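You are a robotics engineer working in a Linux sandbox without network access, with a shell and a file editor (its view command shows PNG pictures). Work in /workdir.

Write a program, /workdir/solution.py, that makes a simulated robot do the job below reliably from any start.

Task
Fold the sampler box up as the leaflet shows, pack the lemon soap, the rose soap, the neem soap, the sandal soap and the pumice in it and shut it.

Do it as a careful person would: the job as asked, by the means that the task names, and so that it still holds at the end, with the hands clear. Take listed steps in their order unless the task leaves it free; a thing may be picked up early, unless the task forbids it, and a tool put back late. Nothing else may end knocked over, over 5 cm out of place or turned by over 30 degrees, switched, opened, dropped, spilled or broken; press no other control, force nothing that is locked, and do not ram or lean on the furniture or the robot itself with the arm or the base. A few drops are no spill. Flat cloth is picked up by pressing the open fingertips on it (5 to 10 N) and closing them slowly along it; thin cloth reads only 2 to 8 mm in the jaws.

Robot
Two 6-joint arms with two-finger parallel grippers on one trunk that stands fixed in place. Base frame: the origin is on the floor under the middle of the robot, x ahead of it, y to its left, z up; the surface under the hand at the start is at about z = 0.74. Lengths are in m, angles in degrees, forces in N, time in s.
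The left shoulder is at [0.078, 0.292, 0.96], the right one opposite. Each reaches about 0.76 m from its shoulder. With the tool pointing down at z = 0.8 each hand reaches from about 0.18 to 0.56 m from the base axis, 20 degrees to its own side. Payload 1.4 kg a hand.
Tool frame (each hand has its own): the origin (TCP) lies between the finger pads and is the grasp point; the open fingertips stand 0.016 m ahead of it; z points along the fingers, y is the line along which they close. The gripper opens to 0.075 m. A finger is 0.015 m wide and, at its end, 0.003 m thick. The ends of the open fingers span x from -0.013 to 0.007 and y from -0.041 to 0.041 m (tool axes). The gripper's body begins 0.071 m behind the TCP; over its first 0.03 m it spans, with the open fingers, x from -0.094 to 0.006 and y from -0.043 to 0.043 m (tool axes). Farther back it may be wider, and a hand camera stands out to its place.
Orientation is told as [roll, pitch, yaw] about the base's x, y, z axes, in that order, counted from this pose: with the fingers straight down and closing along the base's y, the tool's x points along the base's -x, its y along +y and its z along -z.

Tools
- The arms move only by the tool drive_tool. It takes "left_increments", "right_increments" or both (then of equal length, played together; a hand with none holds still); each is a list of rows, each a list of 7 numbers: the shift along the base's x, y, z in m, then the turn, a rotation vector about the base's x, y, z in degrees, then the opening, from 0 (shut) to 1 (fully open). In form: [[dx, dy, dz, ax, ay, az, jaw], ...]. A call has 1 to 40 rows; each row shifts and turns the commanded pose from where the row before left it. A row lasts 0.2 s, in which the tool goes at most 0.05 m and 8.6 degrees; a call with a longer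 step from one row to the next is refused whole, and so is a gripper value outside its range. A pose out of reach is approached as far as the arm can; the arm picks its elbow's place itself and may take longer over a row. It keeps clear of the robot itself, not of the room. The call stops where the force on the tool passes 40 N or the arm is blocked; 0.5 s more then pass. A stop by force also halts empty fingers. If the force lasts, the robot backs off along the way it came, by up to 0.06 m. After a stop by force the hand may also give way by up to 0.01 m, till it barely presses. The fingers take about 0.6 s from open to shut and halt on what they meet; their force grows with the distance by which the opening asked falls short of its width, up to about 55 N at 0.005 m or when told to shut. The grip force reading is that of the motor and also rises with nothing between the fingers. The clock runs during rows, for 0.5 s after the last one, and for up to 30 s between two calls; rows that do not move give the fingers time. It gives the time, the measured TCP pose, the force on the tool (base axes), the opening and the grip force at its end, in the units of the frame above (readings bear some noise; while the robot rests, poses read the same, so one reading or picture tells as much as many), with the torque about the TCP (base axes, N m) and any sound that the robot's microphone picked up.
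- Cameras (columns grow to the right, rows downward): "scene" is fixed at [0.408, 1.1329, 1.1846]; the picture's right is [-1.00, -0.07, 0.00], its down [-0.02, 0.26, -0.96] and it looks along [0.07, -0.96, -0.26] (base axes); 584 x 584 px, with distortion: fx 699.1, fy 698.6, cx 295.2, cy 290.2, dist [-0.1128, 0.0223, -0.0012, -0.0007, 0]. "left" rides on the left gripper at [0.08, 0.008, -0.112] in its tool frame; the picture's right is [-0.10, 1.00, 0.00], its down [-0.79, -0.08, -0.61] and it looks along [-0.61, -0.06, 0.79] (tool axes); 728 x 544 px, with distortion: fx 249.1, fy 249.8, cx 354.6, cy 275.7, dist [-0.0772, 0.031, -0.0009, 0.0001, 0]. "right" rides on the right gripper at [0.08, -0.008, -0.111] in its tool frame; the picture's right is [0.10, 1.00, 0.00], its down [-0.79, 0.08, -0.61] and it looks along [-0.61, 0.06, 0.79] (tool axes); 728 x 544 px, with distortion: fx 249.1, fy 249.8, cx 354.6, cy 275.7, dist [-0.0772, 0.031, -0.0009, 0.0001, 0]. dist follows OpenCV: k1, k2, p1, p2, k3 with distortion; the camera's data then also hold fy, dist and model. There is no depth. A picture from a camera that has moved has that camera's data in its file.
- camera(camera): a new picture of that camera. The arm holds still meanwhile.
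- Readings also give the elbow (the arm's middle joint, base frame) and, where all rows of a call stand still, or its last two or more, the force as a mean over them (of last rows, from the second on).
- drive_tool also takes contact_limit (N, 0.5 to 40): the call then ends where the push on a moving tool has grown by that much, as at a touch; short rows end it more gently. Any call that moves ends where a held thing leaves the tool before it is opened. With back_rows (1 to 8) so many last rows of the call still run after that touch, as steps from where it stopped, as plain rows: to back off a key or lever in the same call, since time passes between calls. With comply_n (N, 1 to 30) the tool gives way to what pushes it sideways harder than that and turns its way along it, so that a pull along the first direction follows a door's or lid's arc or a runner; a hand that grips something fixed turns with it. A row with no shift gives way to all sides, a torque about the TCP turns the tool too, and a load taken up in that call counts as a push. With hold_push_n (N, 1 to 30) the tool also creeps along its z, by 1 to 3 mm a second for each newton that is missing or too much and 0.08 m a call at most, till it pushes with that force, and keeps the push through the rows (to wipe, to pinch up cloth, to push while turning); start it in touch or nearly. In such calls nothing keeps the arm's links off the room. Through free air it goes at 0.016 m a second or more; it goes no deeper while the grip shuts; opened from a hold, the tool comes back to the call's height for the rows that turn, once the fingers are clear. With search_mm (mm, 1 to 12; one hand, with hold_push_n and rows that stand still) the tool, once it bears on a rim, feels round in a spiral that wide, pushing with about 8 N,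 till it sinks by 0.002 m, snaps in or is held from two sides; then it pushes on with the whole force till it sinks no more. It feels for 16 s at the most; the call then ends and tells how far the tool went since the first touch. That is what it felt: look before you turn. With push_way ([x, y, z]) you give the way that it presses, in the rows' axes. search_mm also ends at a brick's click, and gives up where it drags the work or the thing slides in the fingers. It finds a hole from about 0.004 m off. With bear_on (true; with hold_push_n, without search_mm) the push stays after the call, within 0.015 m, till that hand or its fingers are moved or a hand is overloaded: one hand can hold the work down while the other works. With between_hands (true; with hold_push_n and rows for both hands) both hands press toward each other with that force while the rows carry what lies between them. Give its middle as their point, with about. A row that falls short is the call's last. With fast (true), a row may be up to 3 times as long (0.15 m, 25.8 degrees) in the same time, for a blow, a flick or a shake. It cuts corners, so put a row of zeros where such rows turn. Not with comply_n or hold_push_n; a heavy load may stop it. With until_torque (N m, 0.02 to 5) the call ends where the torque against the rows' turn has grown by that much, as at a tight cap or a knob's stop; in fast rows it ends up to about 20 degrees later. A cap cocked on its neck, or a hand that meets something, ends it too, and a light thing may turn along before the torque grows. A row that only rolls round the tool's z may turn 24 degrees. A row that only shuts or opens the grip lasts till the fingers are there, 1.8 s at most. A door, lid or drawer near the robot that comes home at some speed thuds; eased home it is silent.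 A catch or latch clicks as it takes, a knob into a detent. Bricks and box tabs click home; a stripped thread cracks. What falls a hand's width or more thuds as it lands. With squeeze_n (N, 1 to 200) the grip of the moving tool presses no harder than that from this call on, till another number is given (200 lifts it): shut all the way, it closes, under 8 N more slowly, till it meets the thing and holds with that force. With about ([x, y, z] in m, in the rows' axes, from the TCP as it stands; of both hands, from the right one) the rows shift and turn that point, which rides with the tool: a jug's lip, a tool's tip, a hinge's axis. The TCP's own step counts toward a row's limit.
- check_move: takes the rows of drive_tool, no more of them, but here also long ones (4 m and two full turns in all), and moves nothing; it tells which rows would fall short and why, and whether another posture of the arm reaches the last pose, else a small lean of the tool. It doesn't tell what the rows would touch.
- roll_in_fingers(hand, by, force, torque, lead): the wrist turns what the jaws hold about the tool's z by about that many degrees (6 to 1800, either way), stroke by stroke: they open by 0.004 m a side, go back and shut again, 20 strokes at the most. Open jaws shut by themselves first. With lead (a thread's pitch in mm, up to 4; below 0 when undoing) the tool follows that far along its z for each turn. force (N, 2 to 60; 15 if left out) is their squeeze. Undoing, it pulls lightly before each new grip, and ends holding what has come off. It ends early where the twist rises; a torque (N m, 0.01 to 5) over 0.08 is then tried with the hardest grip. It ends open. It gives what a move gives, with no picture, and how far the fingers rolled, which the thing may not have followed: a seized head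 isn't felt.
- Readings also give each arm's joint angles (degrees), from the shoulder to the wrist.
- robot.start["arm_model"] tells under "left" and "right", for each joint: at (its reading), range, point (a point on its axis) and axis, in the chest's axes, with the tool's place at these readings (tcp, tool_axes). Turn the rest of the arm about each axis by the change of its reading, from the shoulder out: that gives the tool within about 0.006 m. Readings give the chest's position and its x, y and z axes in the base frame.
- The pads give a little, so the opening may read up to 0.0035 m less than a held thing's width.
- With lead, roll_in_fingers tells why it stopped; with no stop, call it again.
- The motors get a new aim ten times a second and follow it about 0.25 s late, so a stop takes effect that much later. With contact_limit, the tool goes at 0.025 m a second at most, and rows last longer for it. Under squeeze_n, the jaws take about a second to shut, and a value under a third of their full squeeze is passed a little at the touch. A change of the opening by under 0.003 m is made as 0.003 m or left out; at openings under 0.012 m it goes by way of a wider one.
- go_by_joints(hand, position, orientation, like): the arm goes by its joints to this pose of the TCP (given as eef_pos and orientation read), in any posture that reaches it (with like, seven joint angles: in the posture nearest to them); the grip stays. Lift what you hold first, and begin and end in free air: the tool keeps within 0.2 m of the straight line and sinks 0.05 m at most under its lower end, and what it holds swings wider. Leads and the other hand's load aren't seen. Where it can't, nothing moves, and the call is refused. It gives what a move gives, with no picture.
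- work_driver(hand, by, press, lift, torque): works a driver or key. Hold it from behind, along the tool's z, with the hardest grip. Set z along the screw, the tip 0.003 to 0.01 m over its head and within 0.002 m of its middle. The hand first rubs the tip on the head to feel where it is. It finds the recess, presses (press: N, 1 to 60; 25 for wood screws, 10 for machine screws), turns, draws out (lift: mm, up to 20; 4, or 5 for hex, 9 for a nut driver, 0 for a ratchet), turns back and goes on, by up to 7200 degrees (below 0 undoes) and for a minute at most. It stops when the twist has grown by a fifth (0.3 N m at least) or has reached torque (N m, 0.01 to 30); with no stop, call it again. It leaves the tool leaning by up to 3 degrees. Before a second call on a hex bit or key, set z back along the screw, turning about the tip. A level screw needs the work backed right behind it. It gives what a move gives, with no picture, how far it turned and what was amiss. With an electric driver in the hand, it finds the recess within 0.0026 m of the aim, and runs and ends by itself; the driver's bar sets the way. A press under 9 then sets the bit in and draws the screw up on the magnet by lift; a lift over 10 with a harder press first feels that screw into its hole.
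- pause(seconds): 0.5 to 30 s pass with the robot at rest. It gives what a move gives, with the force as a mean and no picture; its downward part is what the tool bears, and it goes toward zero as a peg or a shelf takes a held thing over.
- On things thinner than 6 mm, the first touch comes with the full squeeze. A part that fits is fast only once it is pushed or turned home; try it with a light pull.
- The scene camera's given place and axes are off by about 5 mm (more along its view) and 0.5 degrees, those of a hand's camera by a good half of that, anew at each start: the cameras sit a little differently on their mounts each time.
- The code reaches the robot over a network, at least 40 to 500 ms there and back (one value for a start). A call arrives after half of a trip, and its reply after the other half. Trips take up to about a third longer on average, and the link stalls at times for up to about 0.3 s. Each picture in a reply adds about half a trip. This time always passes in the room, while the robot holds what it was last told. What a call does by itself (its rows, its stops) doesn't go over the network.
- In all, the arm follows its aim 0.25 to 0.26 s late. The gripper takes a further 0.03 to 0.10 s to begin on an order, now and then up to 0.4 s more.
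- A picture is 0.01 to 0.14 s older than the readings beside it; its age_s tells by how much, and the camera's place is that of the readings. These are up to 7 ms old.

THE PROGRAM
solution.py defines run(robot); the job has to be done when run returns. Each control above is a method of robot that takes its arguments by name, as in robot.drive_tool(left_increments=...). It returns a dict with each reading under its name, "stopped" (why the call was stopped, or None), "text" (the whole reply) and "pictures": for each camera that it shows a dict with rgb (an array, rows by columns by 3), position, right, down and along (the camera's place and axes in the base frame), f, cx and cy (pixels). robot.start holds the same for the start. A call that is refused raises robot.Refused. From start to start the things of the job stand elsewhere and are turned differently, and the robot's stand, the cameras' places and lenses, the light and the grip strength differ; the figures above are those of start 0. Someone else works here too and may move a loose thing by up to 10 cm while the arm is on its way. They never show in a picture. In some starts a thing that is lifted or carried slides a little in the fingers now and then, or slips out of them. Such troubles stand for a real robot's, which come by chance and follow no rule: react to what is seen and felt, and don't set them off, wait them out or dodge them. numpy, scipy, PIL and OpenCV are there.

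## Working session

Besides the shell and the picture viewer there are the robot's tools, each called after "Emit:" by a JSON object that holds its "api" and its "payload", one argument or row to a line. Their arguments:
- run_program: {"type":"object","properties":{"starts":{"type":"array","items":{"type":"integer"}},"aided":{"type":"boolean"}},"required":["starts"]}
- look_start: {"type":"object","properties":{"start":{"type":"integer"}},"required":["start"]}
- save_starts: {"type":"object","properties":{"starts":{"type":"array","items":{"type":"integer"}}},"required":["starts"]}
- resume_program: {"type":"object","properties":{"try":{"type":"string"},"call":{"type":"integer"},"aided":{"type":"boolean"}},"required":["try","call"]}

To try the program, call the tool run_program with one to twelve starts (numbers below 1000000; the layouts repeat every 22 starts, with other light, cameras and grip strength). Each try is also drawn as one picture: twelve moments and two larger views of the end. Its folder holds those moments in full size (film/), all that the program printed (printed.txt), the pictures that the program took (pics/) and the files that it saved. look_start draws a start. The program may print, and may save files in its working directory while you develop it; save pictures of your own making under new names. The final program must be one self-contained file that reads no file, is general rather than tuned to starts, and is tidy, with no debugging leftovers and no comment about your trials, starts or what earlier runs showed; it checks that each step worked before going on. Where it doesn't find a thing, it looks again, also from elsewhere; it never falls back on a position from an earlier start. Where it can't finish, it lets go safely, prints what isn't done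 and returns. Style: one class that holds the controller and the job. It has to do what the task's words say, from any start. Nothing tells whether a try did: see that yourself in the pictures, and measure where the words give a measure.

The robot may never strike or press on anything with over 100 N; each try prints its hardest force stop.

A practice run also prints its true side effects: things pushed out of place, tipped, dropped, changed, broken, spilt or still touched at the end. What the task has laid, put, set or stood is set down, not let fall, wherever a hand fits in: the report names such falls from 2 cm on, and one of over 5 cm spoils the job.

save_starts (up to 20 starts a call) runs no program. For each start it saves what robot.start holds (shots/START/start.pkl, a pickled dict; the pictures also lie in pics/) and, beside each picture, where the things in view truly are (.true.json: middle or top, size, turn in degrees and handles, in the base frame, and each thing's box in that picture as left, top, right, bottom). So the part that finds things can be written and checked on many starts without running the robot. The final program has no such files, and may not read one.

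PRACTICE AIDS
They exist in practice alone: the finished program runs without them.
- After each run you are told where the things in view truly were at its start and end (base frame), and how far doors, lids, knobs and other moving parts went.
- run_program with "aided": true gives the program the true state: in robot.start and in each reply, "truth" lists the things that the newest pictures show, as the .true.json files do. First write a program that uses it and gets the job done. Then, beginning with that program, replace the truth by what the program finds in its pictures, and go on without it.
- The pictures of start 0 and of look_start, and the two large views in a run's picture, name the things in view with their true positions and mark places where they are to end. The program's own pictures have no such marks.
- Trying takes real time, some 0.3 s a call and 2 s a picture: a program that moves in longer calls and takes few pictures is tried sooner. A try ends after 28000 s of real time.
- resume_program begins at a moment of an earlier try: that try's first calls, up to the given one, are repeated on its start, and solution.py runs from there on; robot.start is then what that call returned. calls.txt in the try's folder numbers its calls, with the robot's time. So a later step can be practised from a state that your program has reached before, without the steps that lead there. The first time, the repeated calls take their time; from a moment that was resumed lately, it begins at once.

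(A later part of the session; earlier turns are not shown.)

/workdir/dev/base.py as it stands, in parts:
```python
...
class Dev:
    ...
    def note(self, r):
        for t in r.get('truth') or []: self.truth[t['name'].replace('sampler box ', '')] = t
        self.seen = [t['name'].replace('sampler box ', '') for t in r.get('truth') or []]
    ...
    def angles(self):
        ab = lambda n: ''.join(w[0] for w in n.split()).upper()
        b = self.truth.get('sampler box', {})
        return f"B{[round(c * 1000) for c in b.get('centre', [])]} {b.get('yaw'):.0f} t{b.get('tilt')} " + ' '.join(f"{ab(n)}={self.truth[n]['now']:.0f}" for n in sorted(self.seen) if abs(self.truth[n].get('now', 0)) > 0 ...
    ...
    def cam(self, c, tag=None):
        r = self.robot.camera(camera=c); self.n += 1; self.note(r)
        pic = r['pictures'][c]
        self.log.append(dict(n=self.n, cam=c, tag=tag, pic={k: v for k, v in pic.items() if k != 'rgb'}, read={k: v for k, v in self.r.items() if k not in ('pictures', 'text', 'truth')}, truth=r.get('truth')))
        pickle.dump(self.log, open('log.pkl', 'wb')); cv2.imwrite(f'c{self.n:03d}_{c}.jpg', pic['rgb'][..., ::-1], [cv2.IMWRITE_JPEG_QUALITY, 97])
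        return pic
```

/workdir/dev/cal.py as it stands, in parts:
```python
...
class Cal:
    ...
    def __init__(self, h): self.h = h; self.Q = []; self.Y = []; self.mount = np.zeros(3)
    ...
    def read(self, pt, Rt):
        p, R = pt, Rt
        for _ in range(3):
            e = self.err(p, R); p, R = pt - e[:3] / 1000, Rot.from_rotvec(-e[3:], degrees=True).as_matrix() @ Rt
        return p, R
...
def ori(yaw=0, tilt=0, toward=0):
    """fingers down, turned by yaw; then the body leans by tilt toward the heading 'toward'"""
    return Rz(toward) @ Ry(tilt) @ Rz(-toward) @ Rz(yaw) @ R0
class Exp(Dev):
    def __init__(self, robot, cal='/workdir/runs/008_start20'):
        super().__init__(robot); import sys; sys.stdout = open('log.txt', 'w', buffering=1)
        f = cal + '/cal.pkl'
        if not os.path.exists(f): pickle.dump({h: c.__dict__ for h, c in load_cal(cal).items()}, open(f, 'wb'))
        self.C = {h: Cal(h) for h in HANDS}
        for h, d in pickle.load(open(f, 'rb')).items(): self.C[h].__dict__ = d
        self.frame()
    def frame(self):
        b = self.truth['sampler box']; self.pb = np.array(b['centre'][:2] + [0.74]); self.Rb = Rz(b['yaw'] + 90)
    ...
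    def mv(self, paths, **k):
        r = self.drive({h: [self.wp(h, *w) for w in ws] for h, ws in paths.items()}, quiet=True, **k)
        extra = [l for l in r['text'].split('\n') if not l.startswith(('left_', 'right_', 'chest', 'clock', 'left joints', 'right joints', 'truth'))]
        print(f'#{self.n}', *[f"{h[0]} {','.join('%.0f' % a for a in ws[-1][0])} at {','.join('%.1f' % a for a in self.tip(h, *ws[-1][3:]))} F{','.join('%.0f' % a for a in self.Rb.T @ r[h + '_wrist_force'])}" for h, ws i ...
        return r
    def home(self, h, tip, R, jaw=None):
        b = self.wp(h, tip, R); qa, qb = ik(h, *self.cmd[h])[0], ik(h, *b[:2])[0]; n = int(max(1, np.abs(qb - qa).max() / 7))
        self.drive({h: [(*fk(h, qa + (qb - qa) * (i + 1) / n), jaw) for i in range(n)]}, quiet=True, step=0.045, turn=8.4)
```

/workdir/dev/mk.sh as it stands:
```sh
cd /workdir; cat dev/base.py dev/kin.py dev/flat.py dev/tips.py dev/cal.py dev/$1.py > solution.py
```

```bash
cd /workdir; cat dev/kin.py dev/flat.py dev/tips.py dev/sheet.py dev/e3.py dev/calfit.py; cat runs/010_start20/log.txt; ls runs/010_start20 runs/010_start20/film
```

```text
import numpy as np, math
def Rx(a): c, s = math.cos(math.radians(a)), math.sin(math.radians(a)); return np.array([[1, 0, 0], [0, c, -s], [0, s, c]])
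def Ry(a): c, s = math.cos(math.radians(a)), math.sin(math.radians(a)); return np.array([[c, 0, s], [0, 1, 0], [-s, 0, c]])
def Rz(a): c, s = math.cos(math.radians(a)), math.sin(math.radians(a)); return np.array([[c, -s, 0], [s, c, 0], [0, 0, 1]])
SG = {'left': 1, 'right': -1}
LO = np.array([-148, -88, 2, -88, 2, -118.]); HI = np.array([173, 118, 175, 88, 178, 118.])
TIP = np.array([0.044, 0, 0.1663])
def fk(h, q, full=False):
    sg = SG[h]; R1 = Rz(-sg * q[0]); sh = np.array([0.06, 0.3 * sg, 0.96]) + R1 @ [0.02, 0, 0]
    R2 = R1 @ Ry(q[1]); el = sh + R2 @ [0, 0, 0.264]
    R3 = R2 @ Ry(q[2]); wr = el + R3 @ [-0.06, 0, 0.245]
    R4 = R3 @ Ry(q[3]); w5 = wr + R4 @ [0, 0, 0.074]
    R5 = R4 @ Rx(-sg * (q[4] - 90)); R6 = R5 @ Rz(-sg * q[5])
    if full: return w5 + R6 @ TIP, R6, [sh, el, wr, w5], [R1, R2, R3, R4, R5]
    return w5 + R6 @ TIP, R6
def ik(h, p, R):
    """joint angles and margin (degrees to the nearest limit; negative when out of reach)"""
    sg = SG[h]; w = np.asarray(p) - R @ TIP - [0.06, 0.3 * sg, 0.96]
    psi = math.degrees(math.atan2(w[1], w[0])); M = Rz(-psi) @ R
    b = -math.degrees(math.asin(max(-1, min(1, M[1, 2])))); phi = math.degrees(math.atan2(M[0, 2], M[2, 2])) % 360
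    N = (Ry(phi) @ Rx(b)).T @ M; c = math.degrees(math.atan2(N[1, 0], N[0, 0]))
    r = math.hypot(w[0], w[1]) - 0.02 - 0.074 * math.sin(math.radians(phi)); z = w[2] - 0.074 * math.cos(math.radians(phi))
    L1, L2, off = 0.264, math.hypot(0.06, 0.245), math.degrees(math.atan2(0.06, 0.245))
    k = (r * r + z * z - L1 * L1 - L2 * L2) / (2 * L1 * L2)
    e = math.acos(max(-1, min(1, k)))
    q2 = math.degrees(math.atan2(r, z) - math.atan2(L2 * math.sin(e), L1 + L2 * math.cos(e))); q3 = math.degrees(e) + off
    q = np.array([-sg * psi, q2, q3, phi - q2 - q3, 90 - sg * b, -sg * c])
    m = min((q - LO).min(), (HI - q).min(), math.degrees(e) - 15 if k < 1 else -15 - 300 * (k - 1))
    return q, m
def q6(r, h): return np.delete(np.array(r[h + '_joint angles']), 2)
from scipy.optimize import least_squares
# half outline (mm), front to back, v>0
HALF = np.array([[-166,0],[-166,28],[-169,29],[-169,62],[-166,63],[-166,76.5],[-120.2,79.3],[-113.6,79.3],[-113.6,83],[-62,83],[-62,85.5],[-119.5,85.5],[-119.5,119],[-100,129],[-61,129],[-61,130.5],[61,130.5],[61,128],[97.5,128],[117,118],[117,85.5],[62,85.5],[62,82],[114,82],[114,77],[119,77],[122,87],[129,96],[139,104],[151,111],[164,117.3],[210,117.3],[225,77],[232.9,77],[232.9,71.5],[273,60],[273,0]],float)
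def outline(H): return np.vstack([H[1:-1], (H[1:-1]*[1,-1])[::-1]])/1000
def chroma(rgb):
    f=cv2.GaussianBlur(rgb.astype(np.float32),(0,0),0.6)
    return (f[...,0]-f[...,2])/(f.sum(2)+30), f.mean(2)
def campose(pic,x):
    q=dict(pic); R=Rot.from_rotvec(x[3:]).as_matrix()
    for k in ('right','down','along'): q[k]=R@np.array(pic[k])
    q['position']=np.array(pic['position'])+x[:3]; return q
def samples(H,step=0.003):
    O=outline(H); out=[]
    for i in range(len(O)):
        a,b=O[i],O[(i+1)%len(O)]; L=np.linalg.norm(b-a)
        if L<0.008: continue
        t=(b-a)/L; n=np.array([-t[1],t[0]])
        for s in np.linspace(0.002,L-0.002,max(2,int(L/step))):
            p=a+t*s
            if 0.080<abs(p[1])<0.0865 and abs(p[0])<0.1165 and abs(t[0])>0.9: continue
            out.append([*p,*t,*n,i])
    return np.array(out)
def measure(pic,C,I,S,Rb,pb,rng):
    P=np.c_[S[:,:2],np.zeros(len(S))]@Rb.T+pb; T=np.c_[S[:,2:4],np.zeros(len(S))]@Rb.T; N=np.c_[S[:,4:6],np.zeros(len(S))]@Rb.T
    face=((pic['position']-P)*N).sum(1)>0
    P[:,2]=np.where(face,0.740,0.743)
    d=P-pic['position']; ok=(d@pic['along'])/np.linalg.norm(d,axis=1)>0.45
    uv=proj(pic,P); t=proj(pic,P+T*1e-4)-uv; t/=np.linalg.norm(t,axis=1)[:,None]; n=np.c_[-t[:,1],t[:,0]]
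    n*=np.sign(((proj(pic,P+N*1e-4)-uv)*n).sum(1))[:,None]
    s=np.arange(-rng-3,rng+3.01,0.5); X=(uv[:,None]+s[None,:,None]*n[:,None]).astype(np.float32)
    c=cv2.remap(C,X[...,0],X[...,1],cv2.INTER_LINEAR,borderValue=np.nan); i=cv2.remap(I,X[...,0],X[...,1],cv2.INTER_LINEAR,borderValue=np.nan)
    g=c[:,:-4]-c[:,4:]; g=np.nan_to_num(g); g[:,:4]=0; g[:,-4:]=0; k=g.argmax(1); r=np.arange(len(S))
    w=np.clip(g-0.5*g.max(1)[:,None],0,None)*(abs(np.arange(g.shape[1])[None]-k[:,None])<=4); off=(w*s[2:-2]).sum(1)/(w.sum(1)+1e-9)
    ok&=(g[r,k]>0.04)&(i[r,np.clip(k+8,0,len(s)-1)]>60)&np.isfinite(c).all(1)
    return P[ok],n[ok],(uv+off[:,None]*n)[ok],ok,face
def fitcam(pic,rgb,H,Rb,pb,x=None):
    C,I=chroma(rgb); S=samples(H); x=np.zeros(6) if x is None else x
    for rng in (30,20,12,7,4,3):
        P,n,m,ok,face=measure(campose(pic,x),C,I,S,Rb,pb,rng)
        f=lambda x: np.r_[((proj(campose(pic,x),P)-m)*n).sum(1),x[:3]/0.02,x[3:]/0.1]
        res=least_squares(f,x,loss='cauchy',f_scale=max(0.5,rng/8),x_scale=[1e-3]*3+[5e-3]*3); x=res.x
    return x,res.fun[:-6],S[ok],face[ok],P,n,m
def find_tips(pic, rgb, p, R, w):
    """pixel places of the two near fingertip corners"""
    g = cv2.GaussianBlur(rgb.astype(np.float32).mean(2), (0, 0), 0.5); out = []
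    for s in (1, -1):
        c = proj(pic, p + R @ [0.004, s * (w / 2 + 0.001), 0.016])[0]; x0, y0 = int(c[0]) - 22, int(c[1]) - 20
        sub = cv2.resize(g[y0:y0 + 50, x0:x0 + 44], None, fx=4, fy=4, interpolation=cv2.INTER_CUBIC)
        lo = np.percentile(sub[-30:], 10); hi = np.median(sub[:30])
        m = (sub < lo + 0.5 * (min(hi, np.percentile(sub[:120], 40)) - lo)).astype(np.uint8)
        n, lab = cv2.connectedComponents(m); k = np.bincount(lab[-1][m[-1] > 0], minlength=1).argmax()
        ys, xs = np.nonzero(lab == k); top = ys.min()
        if k == 0 or top < 8 or hi - lo < 30 or np.ptp(xs[ys < top + 12]) > 34: return None
        out.append([x0 + (xs[ys < top + 8].mean() + 0.5) / 4 - 0.5, y0 + (top + 0.0) / 4 - 0.5])
    return np.array(out)
def tip_place(pic, uv, R, w):
    d = pixray(pic, uv); t = np.linalg.lstsq(np.c_[d[0], -d[1]], R[:, 1] * (w + 0.0035), rcond=None)[0]
    return np.array(pic['position']) + (d[0] * t[0] + d[1] * t[1]) / 2
import sys,glob,cv2,numpy as np
d=sorted(glob.glob('/workdir/runs/*'))[-1] if sys.argv[1]=='last' else glob.glob(f'/workdir/runs/{sys.argv[1]}_*')[0]
fs=sorted(glob.glob(d+'/c*.jpg'))
if len(sys.argv)>2: fs=[f for f in fs if int(f.split('/c')[-1][:3]) in map(int,sys.argv[2:])]
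ims=[]
for f in fs:
    im=cv2.imread(f)
    if 'scene' in f: im=im[110:546]
    else: im=cv2.rotate(im,cv2.ROTATE_180)
    im=cv2.resize(im,(480,360),interpolation=cv2.INTER_AREA); cv2.putText(im,f.split('/')[-1][1:-4],(4,16),0,0.55,(0,255,255),1); ims.append(im)
c=3 if len(ims)>4 else 2
while len(ims)%c: ims.append(ims[0]*0)
cv2.imwrite('/workdir/v/a.png',np.vstack([np.hstack(ims[i:i+c]) for i in range(0,len(ims),c)]))
def jpath(h, a, b):
    qa, qb = ik(h, *a)[0], ik(h, *b)[0]; n = int(max(1, np.abs(qb - qa).max() / 6))
    return [(*fk(h, qa + (qb - qa) * (i + 1) / n), None) for i in range(n)]
def run(robot):
    D = Dev(robot); import sys; sys.stdout = open('log.txt', 'w', buffering=1)
    rng = np.random.default_rng(0)
    b = D.truth['sampler box']; c = np.array(b['centre'])
    D.go('left', [0.3, 0.38, 0.98], rpy2R([0, 0, 0]))
    h = 'right'
    p0, R0_ = c + [0.0, -0.02, 0.09], rpy2R([0, -10, 10])
    q0 = ik(h, p0, R0_)[0]
    for j in range(6):
        for s in (1, -1):
            q = q0.copy(); q[j] += 4 * s
            D.drive({h: jpath(h, D.cmd[h], fk(h, q)) + [(p0, R0_, None)]}); D.cam(h, 'play')
    for h in ('right', 'left'):
        sg = SG[h]
        for i in range(45 if h == 'right' else 30):
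            while True:
                p = c + rng.uniform([-0.1, -0.12, 0.04], [0.14, 0.12, 0.16]); R = Rot.from_rotvec(rng.normal(size=3) * [0.45, 0.45, 0]).as_matrix() @ rpy2R([0, 0, rng.uniform(-90, 90)])
                if ik(h, p, R)[1] < 5 or R[2, 2] > -0.6 or (p + R @ [0.09, 0, -0.11])[2] < 0.82 or (p + R @ [0.09, 0, -0.11])[0] < 0.22: continue
                cp = p + R @ [0.08, 0, -0.11]; al = R @ [-0.4, 0, 0.92]; d = (c + [0.03, 0, 0] - cp); d /= np.linalg.norm(d)
                path = jpath(h, D.cmd[h], (p, R))
                if d @ al > 0.8 and min(min(w[0][2], (w[0] + w[1] @ [-0.09, 0, -0.06])[2]) for w in path) > 0.78: break
            D.drive({h: path}); D.cam(h, 'blank')
        D.drive({h: jpath(h, D.cmd[h], ([0.3, sg * 0.38, 0.98], rpy2R([0, 0, 0])))})
for f in ('base','kin','flat'): exec(open(f'/workdir/dev/{f}.py').read())
import sys,glob
d=sys.argv[1]
L=pickle.load(open(d+'/log.pkl','rb'))
b=[t for t in L[0]['truth'] if t['name']=='sampler box'][0]
Rb=Rz(b['yaw']+90); pb=np.array(b['centre'][:2]+[0.7415]); M=[]; last={}
for l in L:
    im=cv2.imread(f"{d}/c{l['n']:03d}_{l['cam']}.jpg"); pic=l['pic']; h=l['cam']
    p,R=np.array(l['read'][h+'_eef_pos']),rpy2R(l['read'][h+'_orientation'])
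    x0=None
    if h in last:
        w,dt=last[h]; x0=np.r_[p+dt+Rot.from_rotvec(w).as_matrix()@(pic['position']-p)-pic['position'],w]
    x,r,S,face,P,n,m=fitcam(pic,im[...,::-1],HALF,Rb,pb,x0)
    dR=Rot.from_rotvec(x[3:]).as_matrix(); dt=pic['position']+x[:3]+dR@(p-pic['position'])-p
    good=np.median(abs(r))<0.35 and len(r)>120
    if l['tag']=='play' or not good: print(l['n'],h[0],p,'dtcp',np.round(dt*1000,1),'rot',np.round(np.degrees(x[3:]),2),len(r),'%.2f'%np.median(abs(r)))
    k=abs(r)<1.2
    if good: M.append((l,x,P[k],n[k],m[k])); last[h]=(x[3:],dt)
pickle.dump(M,open(d+'/M.pkl','wb'))
#4 l 0,20,10 at 0.8,20.5,10.2 F-1,-0,1   B[349, -86, 741] -91 t0 
#5 l 0,20,-8 at -0.5,16.2,0.2 F0,3,8   B[349, -89, 741] -91 t0 
tilt 5 7
#6 r 0,-142,5 at -0.9,-140.9,5.1 F-1,0,1   B[349, -89, 741] -91 t0 
#7 r 0,-140,-4 at -1.1,-140.1,-0.4 F1,-1,14   B[349, -89, 741] -91 t0 
#8 r 0,-126,-2 at -1.1,-134.4,0.2 F-0,-3,4   B[349, -89, 741] -91 t0 
#9 r 0,-125,2 at -0.9,-134.3,1.2 F0,-4,-1   B[349, -89, 741] -91 t0 RS=1
#10 r 0,-125,6 at -0.9,-134.3,4.2 F0,-3,-2   B[349, -89, 741] -91 t0 RS=4
#11 r 0,-124,11 at -0.8,-128.0,9.9 F1,0,-1   B[349, -89, 741] -91 t0 
#12 r 0,-122,20 at 0.8,-123.3,18.4 F0,0,-1   B[349, -89, 741] -91 t0 
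tilt 20 7
#14 r 0,-142,5 at 0.1,-142.3,5.1 F-0,1,0   B[349, -89, 741] -91 t0 
#15 r 0,-140,-4 at 0.2,-140.8,-0.8 F1,-5,10   B[349, -89, 741] -91 t0 
#16 r 0,-126,-2 at -0.3,-139.3,-0.6 F2,-10,18   B[349, -89, 741] -91 t0 
#17 r 0,-125,2 at -1.7,-134.1,0.5 F-2,-3,1   B[349, -89, 741] -91 t0 
#18 r 0,-125,6 at -1.3,-133.9,2.7 F-0,-3,-2   B[349, -89, 741] -91 t0 RS=2
#19 r 0,-124,11 at 0.3,-126.5,9.2 F1,-1,-0   B[349, -89, 741] -91 t0 RS=1
#20 r 0,-122,20 at 0.8,-122.7,18.5 F2,1,-1   B[349, -89, 741] -91 t0 RS=1
tilt 35 7
#22 r 0,-142,5 at 0.1,-142.1,6.3 F-1,0,1   B[349, -89, 741] -91 t0 RS=1
#23 r 0,-140,-4 at 0.5,-141.2,-0.1 F-0,-4,8   B[349, -90, 741] -91 t0 RS=1
#24 r 0,-126,-2 at -0.2,-138.9,-0.7 F2,-17,20   B[349, -90, 741] -91 t0 RS=1
#25 r 0,-125,2 at -0.5,-133.4,0.2 F1,-7,5   B[349, -89, 741] -91 t0 RS=1
#26 r 0,-125,6 at -0.4,-133.3,0.6 F1,-5,-0   B[349, -89, 741] -91 t0 RS=1
#27 r 0,-124,11 at 0.4,-126.6,8.4 F0,0,-2   B[349, -89, 741] -91 t0 RS=1
#28 r 0,-122,20 at 0.7,-123.2,16.9 F0,0,-1   B[349, -89, 741] -91 t0 RS=1
tilt 50 7
#30 r 0,-142,5 at -0.2,-142.5,5.5 F-0,0,-0   B[349, -89, 741] -91 t0 RS=1
#31 r 0,-140,-4 at 0.2,-140.9,0.4 F-2,-6,7   B[349, -90, 741] -91 t0 RS=1
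#32 r 0,-126,-2 at 0.4,-132.4,0.6 F2,-18,12   B[349, -90, 741] -91 t0 RS=1
#33 r 0,-125,2 at 0.3,-132.5,0.9 F2,-15,9   B[349, -90, 741] -91 t0 RS=1
#34 r 0,-125,6 at -0.0,-131.8,1.2 F1,-9,4   B[349, -88, 741] -91 t0 RS=1
#35 r 0,-124,11 at 0.9,-131.0,3.4 F1,-6,-1   B[349, -88, 741] -91 t0 
#36 r 0,-122,20 at -0.1,-123.0,17.4 F0,-1,-1   B[349, -88, 741] -91 t0 
runs/010_start20:
c001_scene.jpg
c013_right.jpg
c021_right.jpg
c029_right.jpg
c037_right.jpg
calls.txt
film
film.png
log.pkl
log.txt
pics
printed.txt
solution.py

runs/010_start20/film:
00_0s.png
01_0s.png
02_6s.png
03_6s.png
04_12s.png
05_17s.png
06_22s.png
07_27s.png
08_33s.png
09_33s.png
10_39s.png
11_39s.png
```

Emit:
{"api": "look_start", "payload": {
  "start": 20
}}

```text
clock: 0.0
left_eef_pos: [0.2686, 0.0484, 0.9531]
left_orientation: [-0.4, 0.0, -0.1]
left_wrist_force: [-0.3, 0.2, 0.1]
left_ft_torque: [0.01, -0.02, 0.01]
left_gripper_width: 0.075
left_grip_force: 0.1
left_joint angles: [44.7, 18.5, 0.0, 89.1, 72.1, 89.7, 44.6]
left_elbow: [0.134, 0.2269, 1.21]
right_eef_pos: [0.3431, -0.1933, 0.9529]
right_orientation: [0.1, 0.3, 0.2]
right_wrist_force: [0.2, 0.5, 0.3]
right_ft_torque: [-0.03, 0.01, 0.05]
right_gripper_width: 0.075
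right_grip_force: 0.2
right_joint angles: [18.0, 16.2, 0.0, 92.2, 71.8, 89.8, 17.9]
right_elbow: [0.149, -0.2711, 1.2131]
chest position: [0.0001, -0.0002, 0.96]
chest axes: [[1.0, 0.0, 0.0], [0.0, 1.0, 0.0], [0.0, 0.0, 1.0]]
pictures: runs/011_start20/pics/000_scene.png, runs/011_start20/pics/000_right.png, runs/011_start20/pics/000_left.png
```

View /workdir/runs/011_start20/pics/000_scene.png

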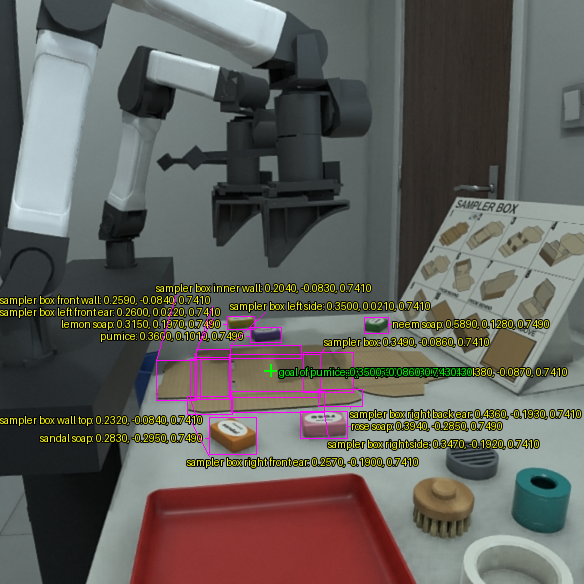

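View /workdir/runs/010_start20/film.png

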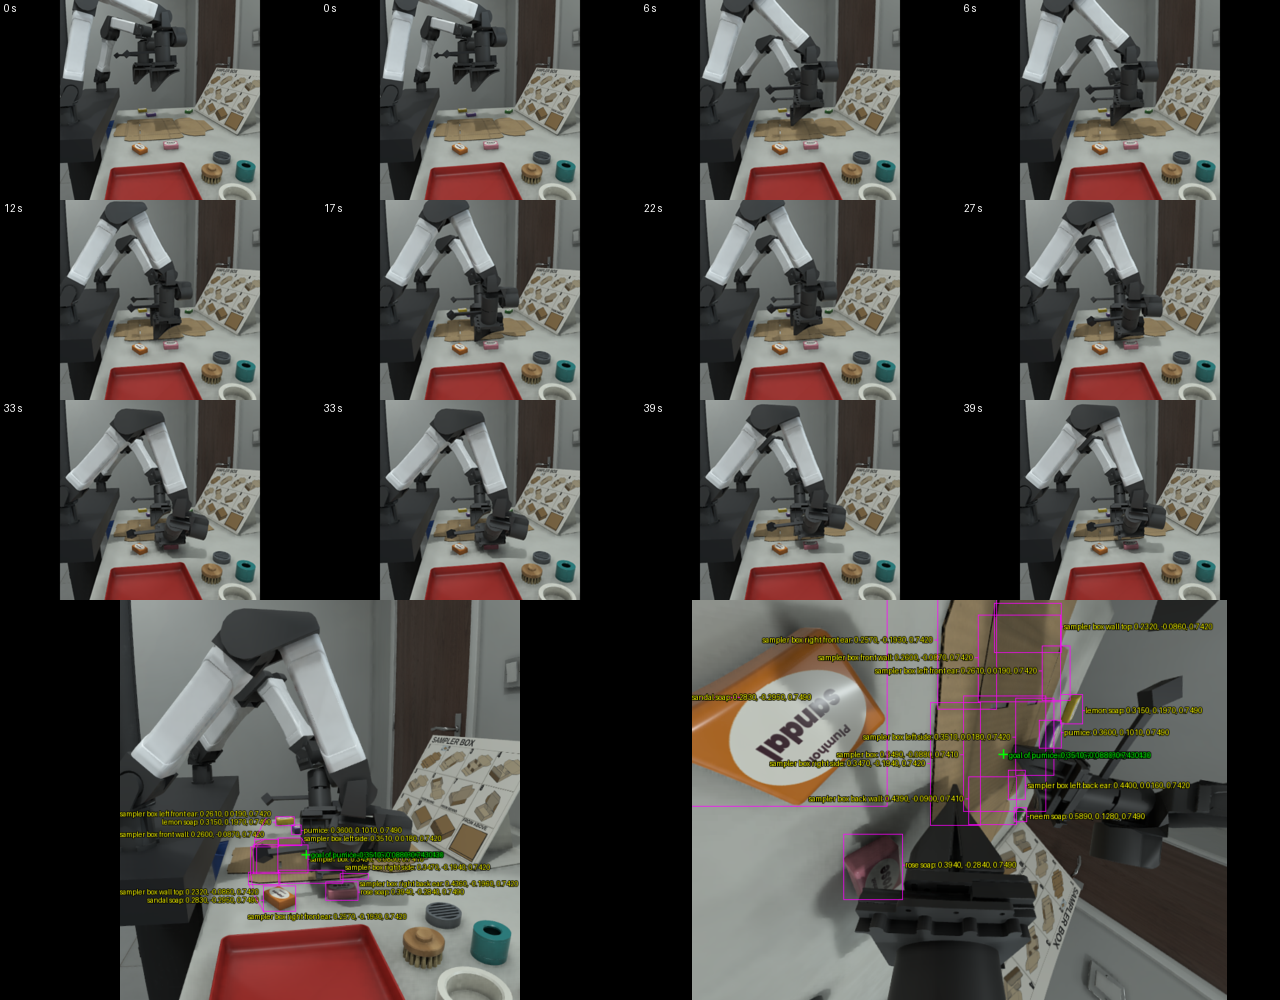

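```bash
cd /workdir; cat > dev/e5.py <<'EOF'
def run(robot):
    D = Exp(robot); D.cam('scene')
    L = ori(0, 30, 90)
    D.home('right', [0, -150, 80], ori(0, 10, -90), 0); D.home('left', [0, 45, 80], L, 0)
    D.mv({'left': [([0, 45, 10], L)]}); D.mv({'left': [([0, 48, -14], L)]}, step=0.006); D.cam('scene'); D.frame()
    pad = np.array([-0.002, -0.0375, 0.016])
    for kind, tilt, push in [('pad', 5, 8), ('pad', 5, 14), ('out', 8, 14), ('out', 0, 14)]:
        Rr = ori(0, tilt, -90); print(kind, tilt, push)
        off = pad if kind == 'pad' else np.array([-0.002, 0.0025, 0.016]); j = 1 if kind == 'pad' else 0
        W = lambda *p: (list(p), Rr, j, off)
        D.mv({'right': [W(0, -138, 40), W(0, -138, 20), W(0, -138, 5)]}); D.mv({'right': [W(0, -136, -2)]}, step=0.004)
        D.mv({'right': [W(0, -130.5 + push, -1.5)]}, step=0.004)
        for a in (4, 8, 14, 25, 40):
            D.mv({'right': [W(0, -81.5 - (49 - push) * np.cos(np.radians(a)), -1.5 + 49 * np.sin(np.radians(a)))]}, step=0.003)
        D.cam('right')
        if D.truth['right side']['now'] > 10:
            D.mv({'right': [W(0, -135, 25)]}); D.mv({'right': [W(0, -135, 55)]})
            W = lambda *p: (list(p), Rr, 0)
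            D.mv({'right': [W(0, -135, 55), W(0, -105, 55), W(0, -105, 30), W(0, -118, -3)]});  D.mv({'right': [W(0, -120, 30)]})
        D.frame()
EOF
sh dev/mk.sh e5
```

```text
(no output)
```

Emit:
{"api": "run_program", "payload": {
  "starts": [20],
  "aided": true
}}

```text
start 20: the program ran to its end; ended at 55 s after 50 calls; force stops 0; side effects: sampler is still touched; picture: runs/012_start20/film.png
truly, at the start (base frame, m): sampler box middle [0.349, -0.086, 0.741], turned -91.0 degrees; lemon soap middle [0.315, 0.197, 0.749], turned 10.0 degrees; sampler box inside top [0.35, -0.086, 0.743], turned -91.0 degrees; rose soap middle [0.394, -0.285, 0.749], turned 177.0 degrees; neem soap middle [0.589, 0.128, 0.749], turned 51.0 degrees; sandal soap middle [0.283, -0.295, 0.749], turned -59.0 degrees; pumice middle [0.36, 0.101, 0.749], turned -167.0 degrees; sampler box right side middle [0.347, -0.192, 0.741], turned to -0.0 degrees (shut 90.0, open 0.0); sampler box left front ear middle [0.26, 0.022, 0.741], turned to -0.0 degrees (shut 90.0, open 0.0); sampler box left side middle [0.35, 0.021, 0.741], turned to -0.0 degrees (shut 90.0, open 0.0); sampler box right front ear middle [0.257, -0.19, 0.741], turned to -0.0 degrees (shut 90.0, open 0.0); sampler box right back ear middle [0.436, -0.193, 0.741], turned to 0.0 degrees (shut 90.0, open 0.0); sampler box front wall middle [0.259, -0.084, 0.741], turned to -0.0 degrees (shut 90.0, open 0.0); sampler box back wall middle [0.438, -0.087, 0.741], turned to -0.0 degrees (shut 90.0, open 0.0); sampler box wall top middle [0.232, -0.084, 0.741], turned to -0.0 degrees (shut 90.0, open 0.0); sampler box inner wall middle [0.204, -0.083, 0.741], turned to 0.0 degrees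 (shut 90.0, open 0.0)
truly, at the end (base frame, m): sampler box middle [0.348, -0.087, 0.741], turned -93.0 degrees; lemon soap middle [0.315, 0.197, 0.749], turned 10.0 degrees; sampler box inside top [0.35, -0.087, 0.743], turned -93.0 degrees; rose soap middle [0.394, -0.285, 0.749], turned 177.0 degrees; neem soap middle [0.589, 0.128, 0.749], turned 51.0 degrees; sandal soap middle [0.283, -0.295, 0.749], turned -59.0 degrees; pumice middle [0.36, 0.101, 0.749], turned -167.0 degrees; sampler box right side middle [0.344, -0.193, 0.745], turned to 9.1 degrees (shut 90.0, open 0.0); sampler box left side middle [0.353, 0.019, 0.742], turned to 0.0 degrees (shut 90.0, open 0.0); sampler box right back ear middle [0.432, -0.196, 0.745], turned to 0.1 degrees (shut 90.0, open 0.0); sampler box right front ear middle [0.253, -0.188, 0.745], turned to 0.0 degrees (shut 90.0, open 0.0); sampler box front wall middle [0.259, -0.083, 0.742], turned to 0.0 degrees (shut 90.0, open 0.0); sampler box back wall middle [0.437, -0.091, 0.741], turned to 0.0 degrees (shut 90.0, open 0.0); sampler box left front ear middle [0.262, 0.023, 0.742], turned to 0.0 degrees (shut 90.0, open 0.0); sampler box left back ear middle [0.441, 0.015, 0.742], turned to 0.0 degrees (shut 90.0, open 0.0); sampler box wall top middle [0.231, -0.082, 0.742], turned to -0.0 degrees (shut 90.0, open 0.0)
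truly, parts that move: sampler box right side turns from 90 (shut) to 0 (open) degrees: -0 at the start, -0 to 40.7 on the way, 9.1 at the end; sampler box left front ear turns from 90 (shut) to 0 (open) degrees: -0 at the start, -0 to -0 on the way, 0 at the end; sampler box left side turns from 90 (shut) to 0 (open) degrees: -0 at the start, -0 to -0 on the way, 0 at the end; sampler box right front ear turns from 90 (shut) to 0 (open) degrees: -0 at the start, -0 to -0 on the way, 0 at the end; sampler box right back ear turns from 90 (shut) to 0 (open) degrees: 0 at the start, 0 to 0.1 on the way, 0.1 at the end; sampler box front wall turns from 90 (shut) to 0 (open) degrees: -0 at the start, -0 to -0 on the way, 0 at the end; sampler box back wall turns from 90 (shut) to 0 (open) degrees: -0 at the start, -0 to -0 on the way, 0 at the end; sampler box wall top turns from 90 (shut) to 0 (open) degrees: -0 at the start, -0 to -0 on the way, -0 at the end
```

```bash
cd /workdir; cat $(ls -d runs/* | tail -1)/log.txt
```

```text
#4 l 0,45,10 at 0.3,45.5,10.7 F-0,-0,1   B[349, -86, 741] -91 t0 
#5 l 0,48,-14 at -1.6,41.9,-1.2 F-1,5,15   B[349, -89, 741] -91 t0 
pad 5 8
#7 r 0,-138,5 at 0.4,-135.9,6.6 F0,-0,1   B[349, -89, 741] -91 t0 
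#8 r 0,-136,-2 at 0.1,-134.8,-0.0 F-1,-1,4   B[349, -89, 741] -91 t0 
#9 r 0,-122,-2 at -0.2,-130.0,-0.1 F-0,-2,2   B[349, -89, 741] -91 t0 
#10 r 0,-122,2 at 0.2,-130.0,1.2 F1,-2,-0   B[349, -89, 741] -91 t0 RS=1
#11 r 0,-122,5 at -0.2,-129.7,4.0 F-0,-2,-1   B[349, -89, 741] -91 t0 RS=4
#12 r 0,-121,10 at 0.7,-124.4,10.0 F2,0,0   B[349, -89, 741] -91 t0 
#13 r 0,-119,19 at 0.6,-120.0,17.6 F0,-0,-0   B[349, -89, 741] -91 t0 
#14 r 0,-113,30 at 0.8,-112.7,28.7 F-0,-0,-1   B[349, -89, 741] -91 t0 
pad 5 14
#16 r 0,-138,5 at 0.4,-138.2,5.6 F1,-1,0   B[349, -90, 741] -91 t0 
#17 r 0,-136,-2 at 0.5,-136.2,-0.0 F-1,-2,5   B[349, -90, 741] -91 t0 
#18 r 0,-116,-2 at -0.6,-129.5,1.0 F1,-7,6   B[349, -90, 741] -91 t0 RS=2
#19 r 0,-116,2 at -0.3,-129.4,1.6 F-0,-7,0   B[349, -90, 741] -91 t0 RS=2
#20 r 0,-116,5 at 0.1,-129.5,5.3 F2,-5,-1   B[349, -90, 741] -91 t0 RS=5
#21 r 0,-115,10 at 0.1,-128.7,9.5 F1,-6,-4   B[349, -90, 741] -91 t0 RS=10
#22 r 0,-113,19 at 1.0,-114.1,18.0 F-0,0,-2   B[349, -90, 741] -91 t0 
#23 r 0,-108,30 at 1.5,-109.4,29.7 F-0,-1,-0   B[349, -90, 741] -91 t0 
out 8 14
#25 r 0,-138,5 at 1.3,-137.6,5.7 F-1,-1,1   B[349, -90, 741] -91 t0 
#26 r 0,-136,-2 at 0.3,-136.4,-0.1 F-1,-2,5   B[349, -90, 741] -91 t0 
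#27 r 0,-116,-2 at -0.2,-134.5,-0.1 F2,-8,12   B[349, -90, 741] -91 t0 
#28 r 0,-116,2 at -0.5,-133.0,-0.1 F3,-14,15   B[349, -90, 741] -91 t0 
#29 r 0,-116,5 at -1.1,-124.8,0.4 F3,-16,11   B[349, -89, 741] -91 t0 
#30 r 0,-115,10 at -2.0,-121.0,1.8 F1,-12,-1   B[349, -85, 741] -92 t0 RS=1
#31 r 0,-113,19 at -2.1,-119.8,10.0 F-0,-16,0   B[349, -85, 741] -92 t0 RS=10
#32 r 0,-108,30 at -2.2,-116.0,21.9 F0,-14,1   B[348, -85, 741] -92 t0 RS=25
#34 r 0,-135,25 at -0.6,-104.8,24.7 F1,0,0   B[348, -85, 741] -92 t0 RS=6
#35 r 0,-135,55 at 0.7,-130.2,55.5 F2,0,-1   B[348, -85, 741] -92 t0 RS=6
#36 r 0,-118,-3 at 1.4,-110.2,2.2 F1,-1,10   B[348, -86, 741] -92 t0 
#37 r 0,-120,30 at 1.6,-113.8,29.3 F1,0,-0   B[348, -86, 741] -92 t0 RS=5
out 0 14
#38 r 0,-138,5 at 2.3,-133.6,7.1 F-0,-0,-0   B[348, -86, 741] -92 t0 RS=5
#39 r 0,-136,-2 at 1.9,-131.4,0.2 F1,-1,3   B[348, -86, 741] -92 t0 RS=5
#40 r 0,-116,-2 at 1.7,-129.3,0.3 F1,-6,2   B[348, -86, 741] -92 t0 RS=5
#41 r 0,-116,2 at 2.2,-129.2,1.7 F1,-7,-0   B[348, -86, 741] -92 t0 RS=7
#42 r 0,-116,5 at 2.0,-128.7,5.9 F1,-6,-1   B[348, -86, 741] -92 t0 RS=11
#43 r 0,-115,10 at 2.2,-127.7,9.2 F1,-7,-2   B[348, -86, 741] -92 t0 RS=16
#44 r 0,-113,19 at 2.1,-125.4,17.7 F0,-5,-2   B[348, -86, 741] -92 t0 RS=26
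#45 r 0,-108,30 at 2.9,-118.8,28.5 F0,-4,-1   B[348, -86, 741] -92 t0 RS=41
#47 r 0,-135,25 at 2.9,-132.1,24.5 F2,1,-2   B[348, -86, 741] -92 t0 RS=16
#48 r 0,-135,55 at 3.7,-130.9,54.2 F-0,-1,-1   B[348, -86, 741] -92 t0 RS=16
#49 r 0,-118,-3 at 2.8,-111.0,2.7 F2,1,12   B[348, -87, 741] -92 t0 
#50 r 0,-120,30 at 1.8,-112.8,30.4 F0,1,-2   B[348, -87, 741] -93 t0 RS=9
```

```bash
cd /workdir
cat > dev/e6.py <<'EOF'
def run(robot):
    D = Exp(robot); D.cam('scene')
    L = ori(0, 30, 90)
    D.home('right', [0, -150, 80], ori(0, 0, -90), 0); D.home('left', [0, 45, 80], L, 0)
    D.mv({'left': [([0, 45, 10], L)]}); D.mv({'left': [([0, 48, -16], L)]}, step=0.006); D.cam('scene'); D.frame()
    Rr = ori(0, 0, -90); off = np.array([-0.002, 0.0025, 0.016]); push = 22
    W = lambda *p: (list(p), Rr, 0, off)
    D.mv({'right': [W(0, -136, 40), W(0, -136, 20), W(0, -136, 5)]}); D.mv({'right': [W(0, -135, -1)]}, step=0.004)
    D.mv({'right': [W(0, -130.5 + 6, -0.5)]}, step=0.004)
    D.mv({'right': [W(0, -130.5 + push, 1)]}, step=0.004)
    for a in (4, 8, 14, 25, 40, 50):
        D.mv({'right': [W(0, -81.5 - (49 * np.cos(np.radians(a)) - push * min(1, (70 - a) / 45)), 49 * np.sin(np.radians(a)))]}, step=0.003)
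    D.cam('right')
    D.mv({'right': [W(0, -150, 35)]}); Rr = ori(0, 20, -90); D.frame()
    def arc(a, r=36, d=1.5):
        a = np.radians(a); return W(0, -81.5 - r * np.cos(a) - d * np.sin(a), 1.5 + r * np.sin(a) - d * np.cos(a))
    D.mv({'right': [W(0, -140, 12)]}); D.mv({'right': [W(0, -125, 12), arc(45)]})
    for a, t in [(70, 0), (90, 0), (90, 15), (110, 0), (130, 0), (150, 0), (170, 0)]:
        D.mv({'right': [arc(b) for b in np.linspace(45, a, 8)]}, step=0.01)
        if t: robot.pause(seconds=t)
        D.mv({'right': [arc(b) for b in np.linspace(a, 35, 8)]}, step=0.01)
    robot.pause(seconds=20); D.mv({'right': [arc(35)]}); D.cam('right')
EOF
sh dev/mk.sh e6
```

```text
(no output)
```

Emit:
{"api": "run_program", "payload": {
  "starts": [20],
  "aided": true
}}

```text
start 20: the program ran to its end; ended at 94 s after 38 calls; force stops 1, the hardest at 41 N; side effects: sampler is still touched; picture: runs/013_start20/film.png
truly, at the start (base frame, m): sampler box middle [0.349, -0.086, 0.741], turned -91.0 degrees; lemon soap middle [0.315, 0.197, 0.749], turned 10.0 degrees; sampler box inside top [0.35, -0.086, 0.743], turned -91.0 degrees; rose soap middle [0.394, -0.285, 0.749], turned 177.0 degrees; neem soap middle [0.589, 0.128, 0.749], turned 51.0 degrees; sandal soap middle [0.283, -0.295, 0.749], turned -59.0 degrees; pumice middle [0.36, 0.101, 0.749], turned -167.0 degrees; sampler box right side middle [0.347, -0.192, 0.741], turned to -0.0 degrees (shut 90.0, open 0.0); sampler box left front ear middle [0.26, 0.022, 0.741], turned to -0.0 degrees (shut 90.0, open 0.0); sampler box left side middle [0.35, 0.021, 0.741], turned to -0.0 degrees (shut 90.0, open 0.0); sampler box right front ear middle [0.257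, -0.19, 0.741], turned to -0.0 degrees (shut 90.0, open 0.0); sampler box right back ear middle [0.436, -0.193, 0.741], turned to 0.0 degrees (shut 90.0, open 0.0); sampler box front wall middle [0.259, -0.084, 0.741], turned to -0.0 degrees (shut 90.0, open 0.0); sampler box back wall middle [0.438, -0.087, 0.741], turned to -0.0 degrees (shut 90.0, open 0.0); sampler box wall top middle [0.232, -0.084, 0.741], turned to -0.0 degrees (shut 90.0, open 0.0); sampler box inner wall middle [0.204, -0.083, 0.741], turned to 0.0 degrees (shut 90.0, open 0.0)
truly, at the end (base frame, m): sampler box middle [0.348, -0.074, 0.741], turned -94.0 degrees; lemon soap middle [0.315, 0.197, 0.749], turned 10.0 degrees; sampler box inside top [0.349, -0.074, 0.743], turned -94.0 degrees; rose soap middle [0.394, -0.285, 0.749], turned 177.0 degrees; neem soap middle [0.589, 0.128, 0.749], turned 51.0 degrees; sandal soap middle [0.283, -0.295, 0.749], turned -59.0 degrees; pumice middle [0.36, 0.101, 0.749], turned -167.0 degrees; sampler box right side middle [0.342, -0.161, 0.765], turned to 76.2 degrees (shut 90.0, open 0.0); sampler box left side middle [0.355, 0.032, 0.742], turned to 0.1 degrees (shut 90.0, open 0.0); sampler box right back ear middle [0.43, -0.171, 0.764], turned to -9.2 degrees (shut 90.0, open 0.0); sampler box front wall middle [0.259, -0.067, 0.742], turned to 0.1 degrees (shut 90.0, open 0.0); sampler box right front ear middle [0.251, -0.159, 0.764], turned to -9.2 degrees (shut 90.0, open 0.0); sampler box back wall middle [0.437, -0.08, 0.741], turned to 0.0 degrees (shut 90.0, open 0.0); sampler box left front ear middle [0.265, 0.039, 0.742], turned to 0.0 degrees (shut 90.0, open 0.0); sampler box left back ear middle [0.444, 0.026, 0.742], turned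 to 0.1 degrees (shut 90.0, open 0.0); sampler box wall top middle [0.231, -0.065, 0.742], turned to -0.0 degrees (shut 90.0, open 0.0)
truly, parts that move: sampler box right side turns from 90 (shut) to 0 (open) degrees: -0 at the start, -0 to 144 on the way, 76.2 at the end; sampler box left front ear turns from 90 (shut) to 0 (open) degrees: -0 at the start, -0 to 0.1 on the way, 0 at the end; sampler box left side turns from 90 (shut) to 0 (open) degrees: -0 at the start, -0 to 0.1 on the way, 0.1 at the end; sampler box right front ear turns from 90 (shut) to 0 (open) degrees: -0 at the start, -18 to -0 on the way, -9.2 at the end; sampler box right back ear turns from 90 (shut) to 0 (open) degrees: 0 at the start, -18 to 0 on the way, -9.2 at the end; sampler box front wall turns from 90 (shut) to 0 (open) degrees: -0 at the start, -0 to 0.2 on the way, 0.1 at the end; sampler box back wall turns from 90 (shut) to 0 (open) degrees: -0 at the start, -0 to -0 on the way, 0 at the end; sampler box wall top turns from 90 (shut) to 0 (open) degrees: -0 at the start, -0 to -0 on the way, -0 at the end
```

```bash
cd /workdir; cat $(ls -d runs/* | tail -1)/log.txt
```

```text
#4 l 0,45,10 at 0.3,44.8,11.1 F0,-0,1   B[349, -86, 741] -91 t0 
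#5 l 0,48,-16 at -1.3,40.2,-1.6 F-1,7,18   B[349, -91, 741] -91 t0 
#7 r 0,-136,5 at -0.4,-135.1,4.7 F0,-0,0   B[349, -91, 741] -91 t0 
#8 r 0,-135,-1 at -0.3,-134.2,0.1 F-0,-1,2   B[349, -91, 741] -91 t0 
#9 r 0,-124,-0 at -1.0,-129.5,-0.0 F-1,-2,2   B[349, -91, 741] -91 t0 
#10 r 0,-108,1 at -1.0,-128.0,1.0 F-0,-8,0   B[349, -91, 741] -91 t0 RS=1
#11 r 0,-108,3 at -1.5,-126.5,2.2 F3,-10,1   B[349, -91, 741] -91 t0 RS=2
#12 r 0,-108,7 at -4.0,-119.6,5.1 F4,-14,0   B[348, -85, 741] -92 t0 RS=4
#13 r 0,-107,12 at -4.1,-118.9,8.8 F0,-15,0   B[348, -85, 741] -92 t0 RS=9
#14 r 0,-104,21 at -4.3,-116.2,17.9 F2,-15,0   B[348, -85, 741] -93 t0 RS=20
#15 r 0,-104,31 at -3.7,-110.6,29.3 F1,-13,3   B[348, -85, 741] -93 t0 RS=36
#16 r 0,-103,38 at -3.6,-105.4,36.4 F2,-11,6   B[348, -85, 741] -93 t0 RS=46
#18 r 0,-150,35 at 0.6,-113.8,36.4 F-1,0,-0   B[348, -86, 741] -93 t0 RS=19
#19 r 0,-140,12 at 2.8,-137.8,13.0 F-1,-0,2   B[348, -86, 741] -93 t0 RS=19
#20 r 0,-108,26 at 1.9,-122.7,20.2 F2,-8,2   B[348, -86, 741] -93 t0 RS=28
#21 r 0,-95,35 at 1.8,-117.2,28.3 F-0,-12,6   B[348, -86, 741] -93 t0 RS=39
#22 r 0,-112,21 at 1.0,-123.1,15.2 F2,-14,5   B[348, -86, 741] -93 t0 RS=22
#23 r 0,-83,38 at 0.5,-112.8,29.6 F3,-24,15   B[348, -85, 741] -93 t0 RS=41
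#24 r 0,-112,21 at -7.6,-101.6,29.3 F0,-1,-1 stopped in row 4 (right hand): the force on the tool passed its limit at 41 N (the readings are from after the stop); the commanded pose is now the measured one stops so far: 1, the hardest at 41 N | stopped in row 4 (right hand): the force on the tool passed its limit at 41 N (the readings are from after the stop); the commanded pose is now the measured one B[347, -73, 741] -95 t0 RS=47
#25 r 0,-83,38 at 0.6,-80.8,38.6 F0,-3,2  stops so far: 1, the hardest at 41 N B[348, -73, 741] -94 t0 RS=74
#26 r 0,-112,21 at 3.2,-106.4,22.1 F-0,0,0  stops so far: 1, the hardest at 41 N B[348, -73, 741] -94 t0 RS=41
#27 r 0,-71,36 at 1.8,-71.7,35.6 F2,-4,0  stops so far: 1, the hardest at 41 N B[348, -73, 741] -94 t0 RS=85
#28 r 0,-112,21 at 2.7,-105.3,23.1 F-1,-0,1  stops so far: 1, the hardest at 41 N B[348, -73, 741] -94 t0 RS=43
#29 r 0,-60,30 at 1.4,-59.4,31.5 F-1,-3,3  stops so far: 1, the hardest at 41 N B[348, -73, 741] -94 t0 RS=108
#30 r 0,-112,21 at 3.8,-105.9,23.9 F0,-0,0  stops so far: 1, the hardest at 41 N B[348, -73, 741] -94 t0 RS=53
#31 r 0,-51,21 at 1.5,-48.3,24.0 F2,-3,5  stops so far: 1, the hardest at 41 N B[348, -73, 741] -94 t0 RS=135
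#32 r 0,-112,21 at 2.7,-106.8,23.4 F1,-0,0  stops so far: 1, the hardest at 41 N B[348, -73, 741] -94 t0 RBE=-1 RFE=-1 RS=68
#33 r 0,-46,9 at 0.3,-42.7,20.5 F2,-9,21  stops so far: 1, the hardest at 41 N B[348, -73, 741] -94 t0 RBE=-18 RFE=-18 RS=144
#34 r 0,-112,21 at 3.5,-106.4,24.2 F1,1,-0  stops so far: 1, the hardest at 41 N B[348, -73, 741] -94 t0 RBE=-9 RFE=-9 RS=76
#35 r 0,-112,21 at 3.0,-106.5,23.9 F-1,-0,0  stops so far: 1, the hardest at 41 N B[348, -74, 741] -94 t0 RBE=-9 RFE=-9 RS=76
```

```bash
cd /workdir
cut -c1-150 runs/013_start20/calls.txt | sed -n '1,3p;24,40p'
python3 - <<'EOF'
import re
s=open('dev/cal.py').read()
s=s.replace("""        self.frame()
    def frame""","""        self.states = {}
        if resume:
            import glob
            st = pickle.load(open(glob.glob(f'/workdir/runs/{resume[0]:03d}_*')[0] + '/states.pkl', 'rb')); self.n = resume[1]
            self.states = {k: v for k, v in st.items() if k <= self.n}
            self.cmd, self.jaw, self.truth, self.r = pickle.loads(st[self.n])
        self.frame()
    def save(self):
        self.states[self.n] = pickle.dumps((self.cmd, self.jaw, self.truth, {k: v for k, v in self.r.items() if k != 'pictures'})); pickle.dump(self.states, open('states.pkl', 'wb'))
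    def drive(self, *a, **k):
        r = super().drive(*a, **k); self.save(); return r
    def cam(self, *a, **k):
        r = super().cam(*a, **k); self.save(); return r
    def pause(self, t):
        self.r = self.robot.pause(seconds=t); self.n += 1; self.note(self.r); self.save(); print(f'#{self.n} pause {t}', self.angles())
    def frame""").replace("def __init__(self, robot, cal=","def __init__(self, robot, resume=None, cal=")
s=s.replace("if not l.startswith(('left_', 'right_', 'chest', 'clock', 'left joints', 'right joints', 'truth'))]","if not l.startswith(('left_', 'right_', 'chest', 'clock', 'left joints', 'right joints', 'truth', 'stop'))]").replace("r['stopped'] or '', ' | '","(r['stopped'] or '')[:70], ' | '")
open('dev/cal.py','w').write(s)
EOF
cat > dev/e7.py <<'EOF'
def run(robot):
    D = Exp(robot); D.cam('scene')
    L = ori(0, 30, 90)
    D.home('right', [0, -150, 80], ori(0, 0, -90), 0); D.home('left', [0, 45, 80], L, 0)
    D.mv({'left': [([0, 45, 10], L), ([0, 45, 2], L)]}); D.mv({'left': [([0, 55, -16], L)]}, step=0.006); D.cam('scene'); D.frame()
    Rr = ori(0, 0, -90); off = np.array([-0.002, 0.0025, 0.016]); push = 18
    W = lambda *p: (list(p), Rr, 0, off)
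    D.mv({'right': [W(0, -136, 40), W(0, -136, 20), W(0, -136, 5)]}); D.mv({'right': [W(0, -135, -1)]}, step=0.004)
    D.mv({'right': [W(0, -130.5 + 6, -0.5), W(0, -130.5 + push, 1)]}, step=0.004)
    E = lambda a, push, dz=0: W(0, -81.5 - 49 * np.cos(np.radians(a)) + push, 49 * np.sin(np.radians(a)) + dz)
    D.mv({'right': [E(a, push) for a in (4, 8, 14, 20, 25)]}, step=0.003)
    D.mv({'right': [E(a, p) for a, p in [(35, 15), (45, 12), (55, 9)]]}, step=0.004)
    D.mv({'right': [E(a, p, z) for a, p, z in [(65, 6, -2), (75, 4, -5), (90, 3, -10)]]}, step=0.004)
    D.frame(); Rr = ori(0, 20, -90)
    def arc(a, r=38, d=1.5):
        a = np.radians(a); return W(0, -81.5 - r * np.cos(a) - d * np.sin(a), 1.5 + r * np.sin(a) - d * np.cos(a))
    for a, t in [(100, 0), (100, 0), (100, 0), (100, 5), (100, 30), (100, 30), (137, 0), (137, 0), (137, 5), (137, 30)]:
        D.mv({'right': [arc(b) for b in np.linspace(85, a, 5)]}, step=0.01)
        if t: D.pause(t)
        D.mv({'right': [arc(b) for b in np.linspace(a, 70, 4)] + [W(0, -125, 38)]}, step=0.015)
        D.mv({'right': [W(0, -100, 38)]}) if 0 else None
    D.pause(30); D.cam('right')
EOF
sh dev/mk.sh e7
```

```text
1 0.1 s camera
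2 1.3 s drive_tool
3 3.3 s drive_tool
24 31.1 s drive_tool
25 33.5 s drive_tool
26 49.1 s pause
27 51.3 s drive_tool
28 53.4 s drive_tool
29 55.6 s drive_tool
30 57.8 s drive_tool
31 60.0 s drive_tool
32 62.2 s drive_tool
33 65.8 s drive_tool
34 69.3 s drive_tool
35 72.9 s drive_tool
36 93.5 s pause
37 94.3 s drive_tool
38 94.3 s camera
```

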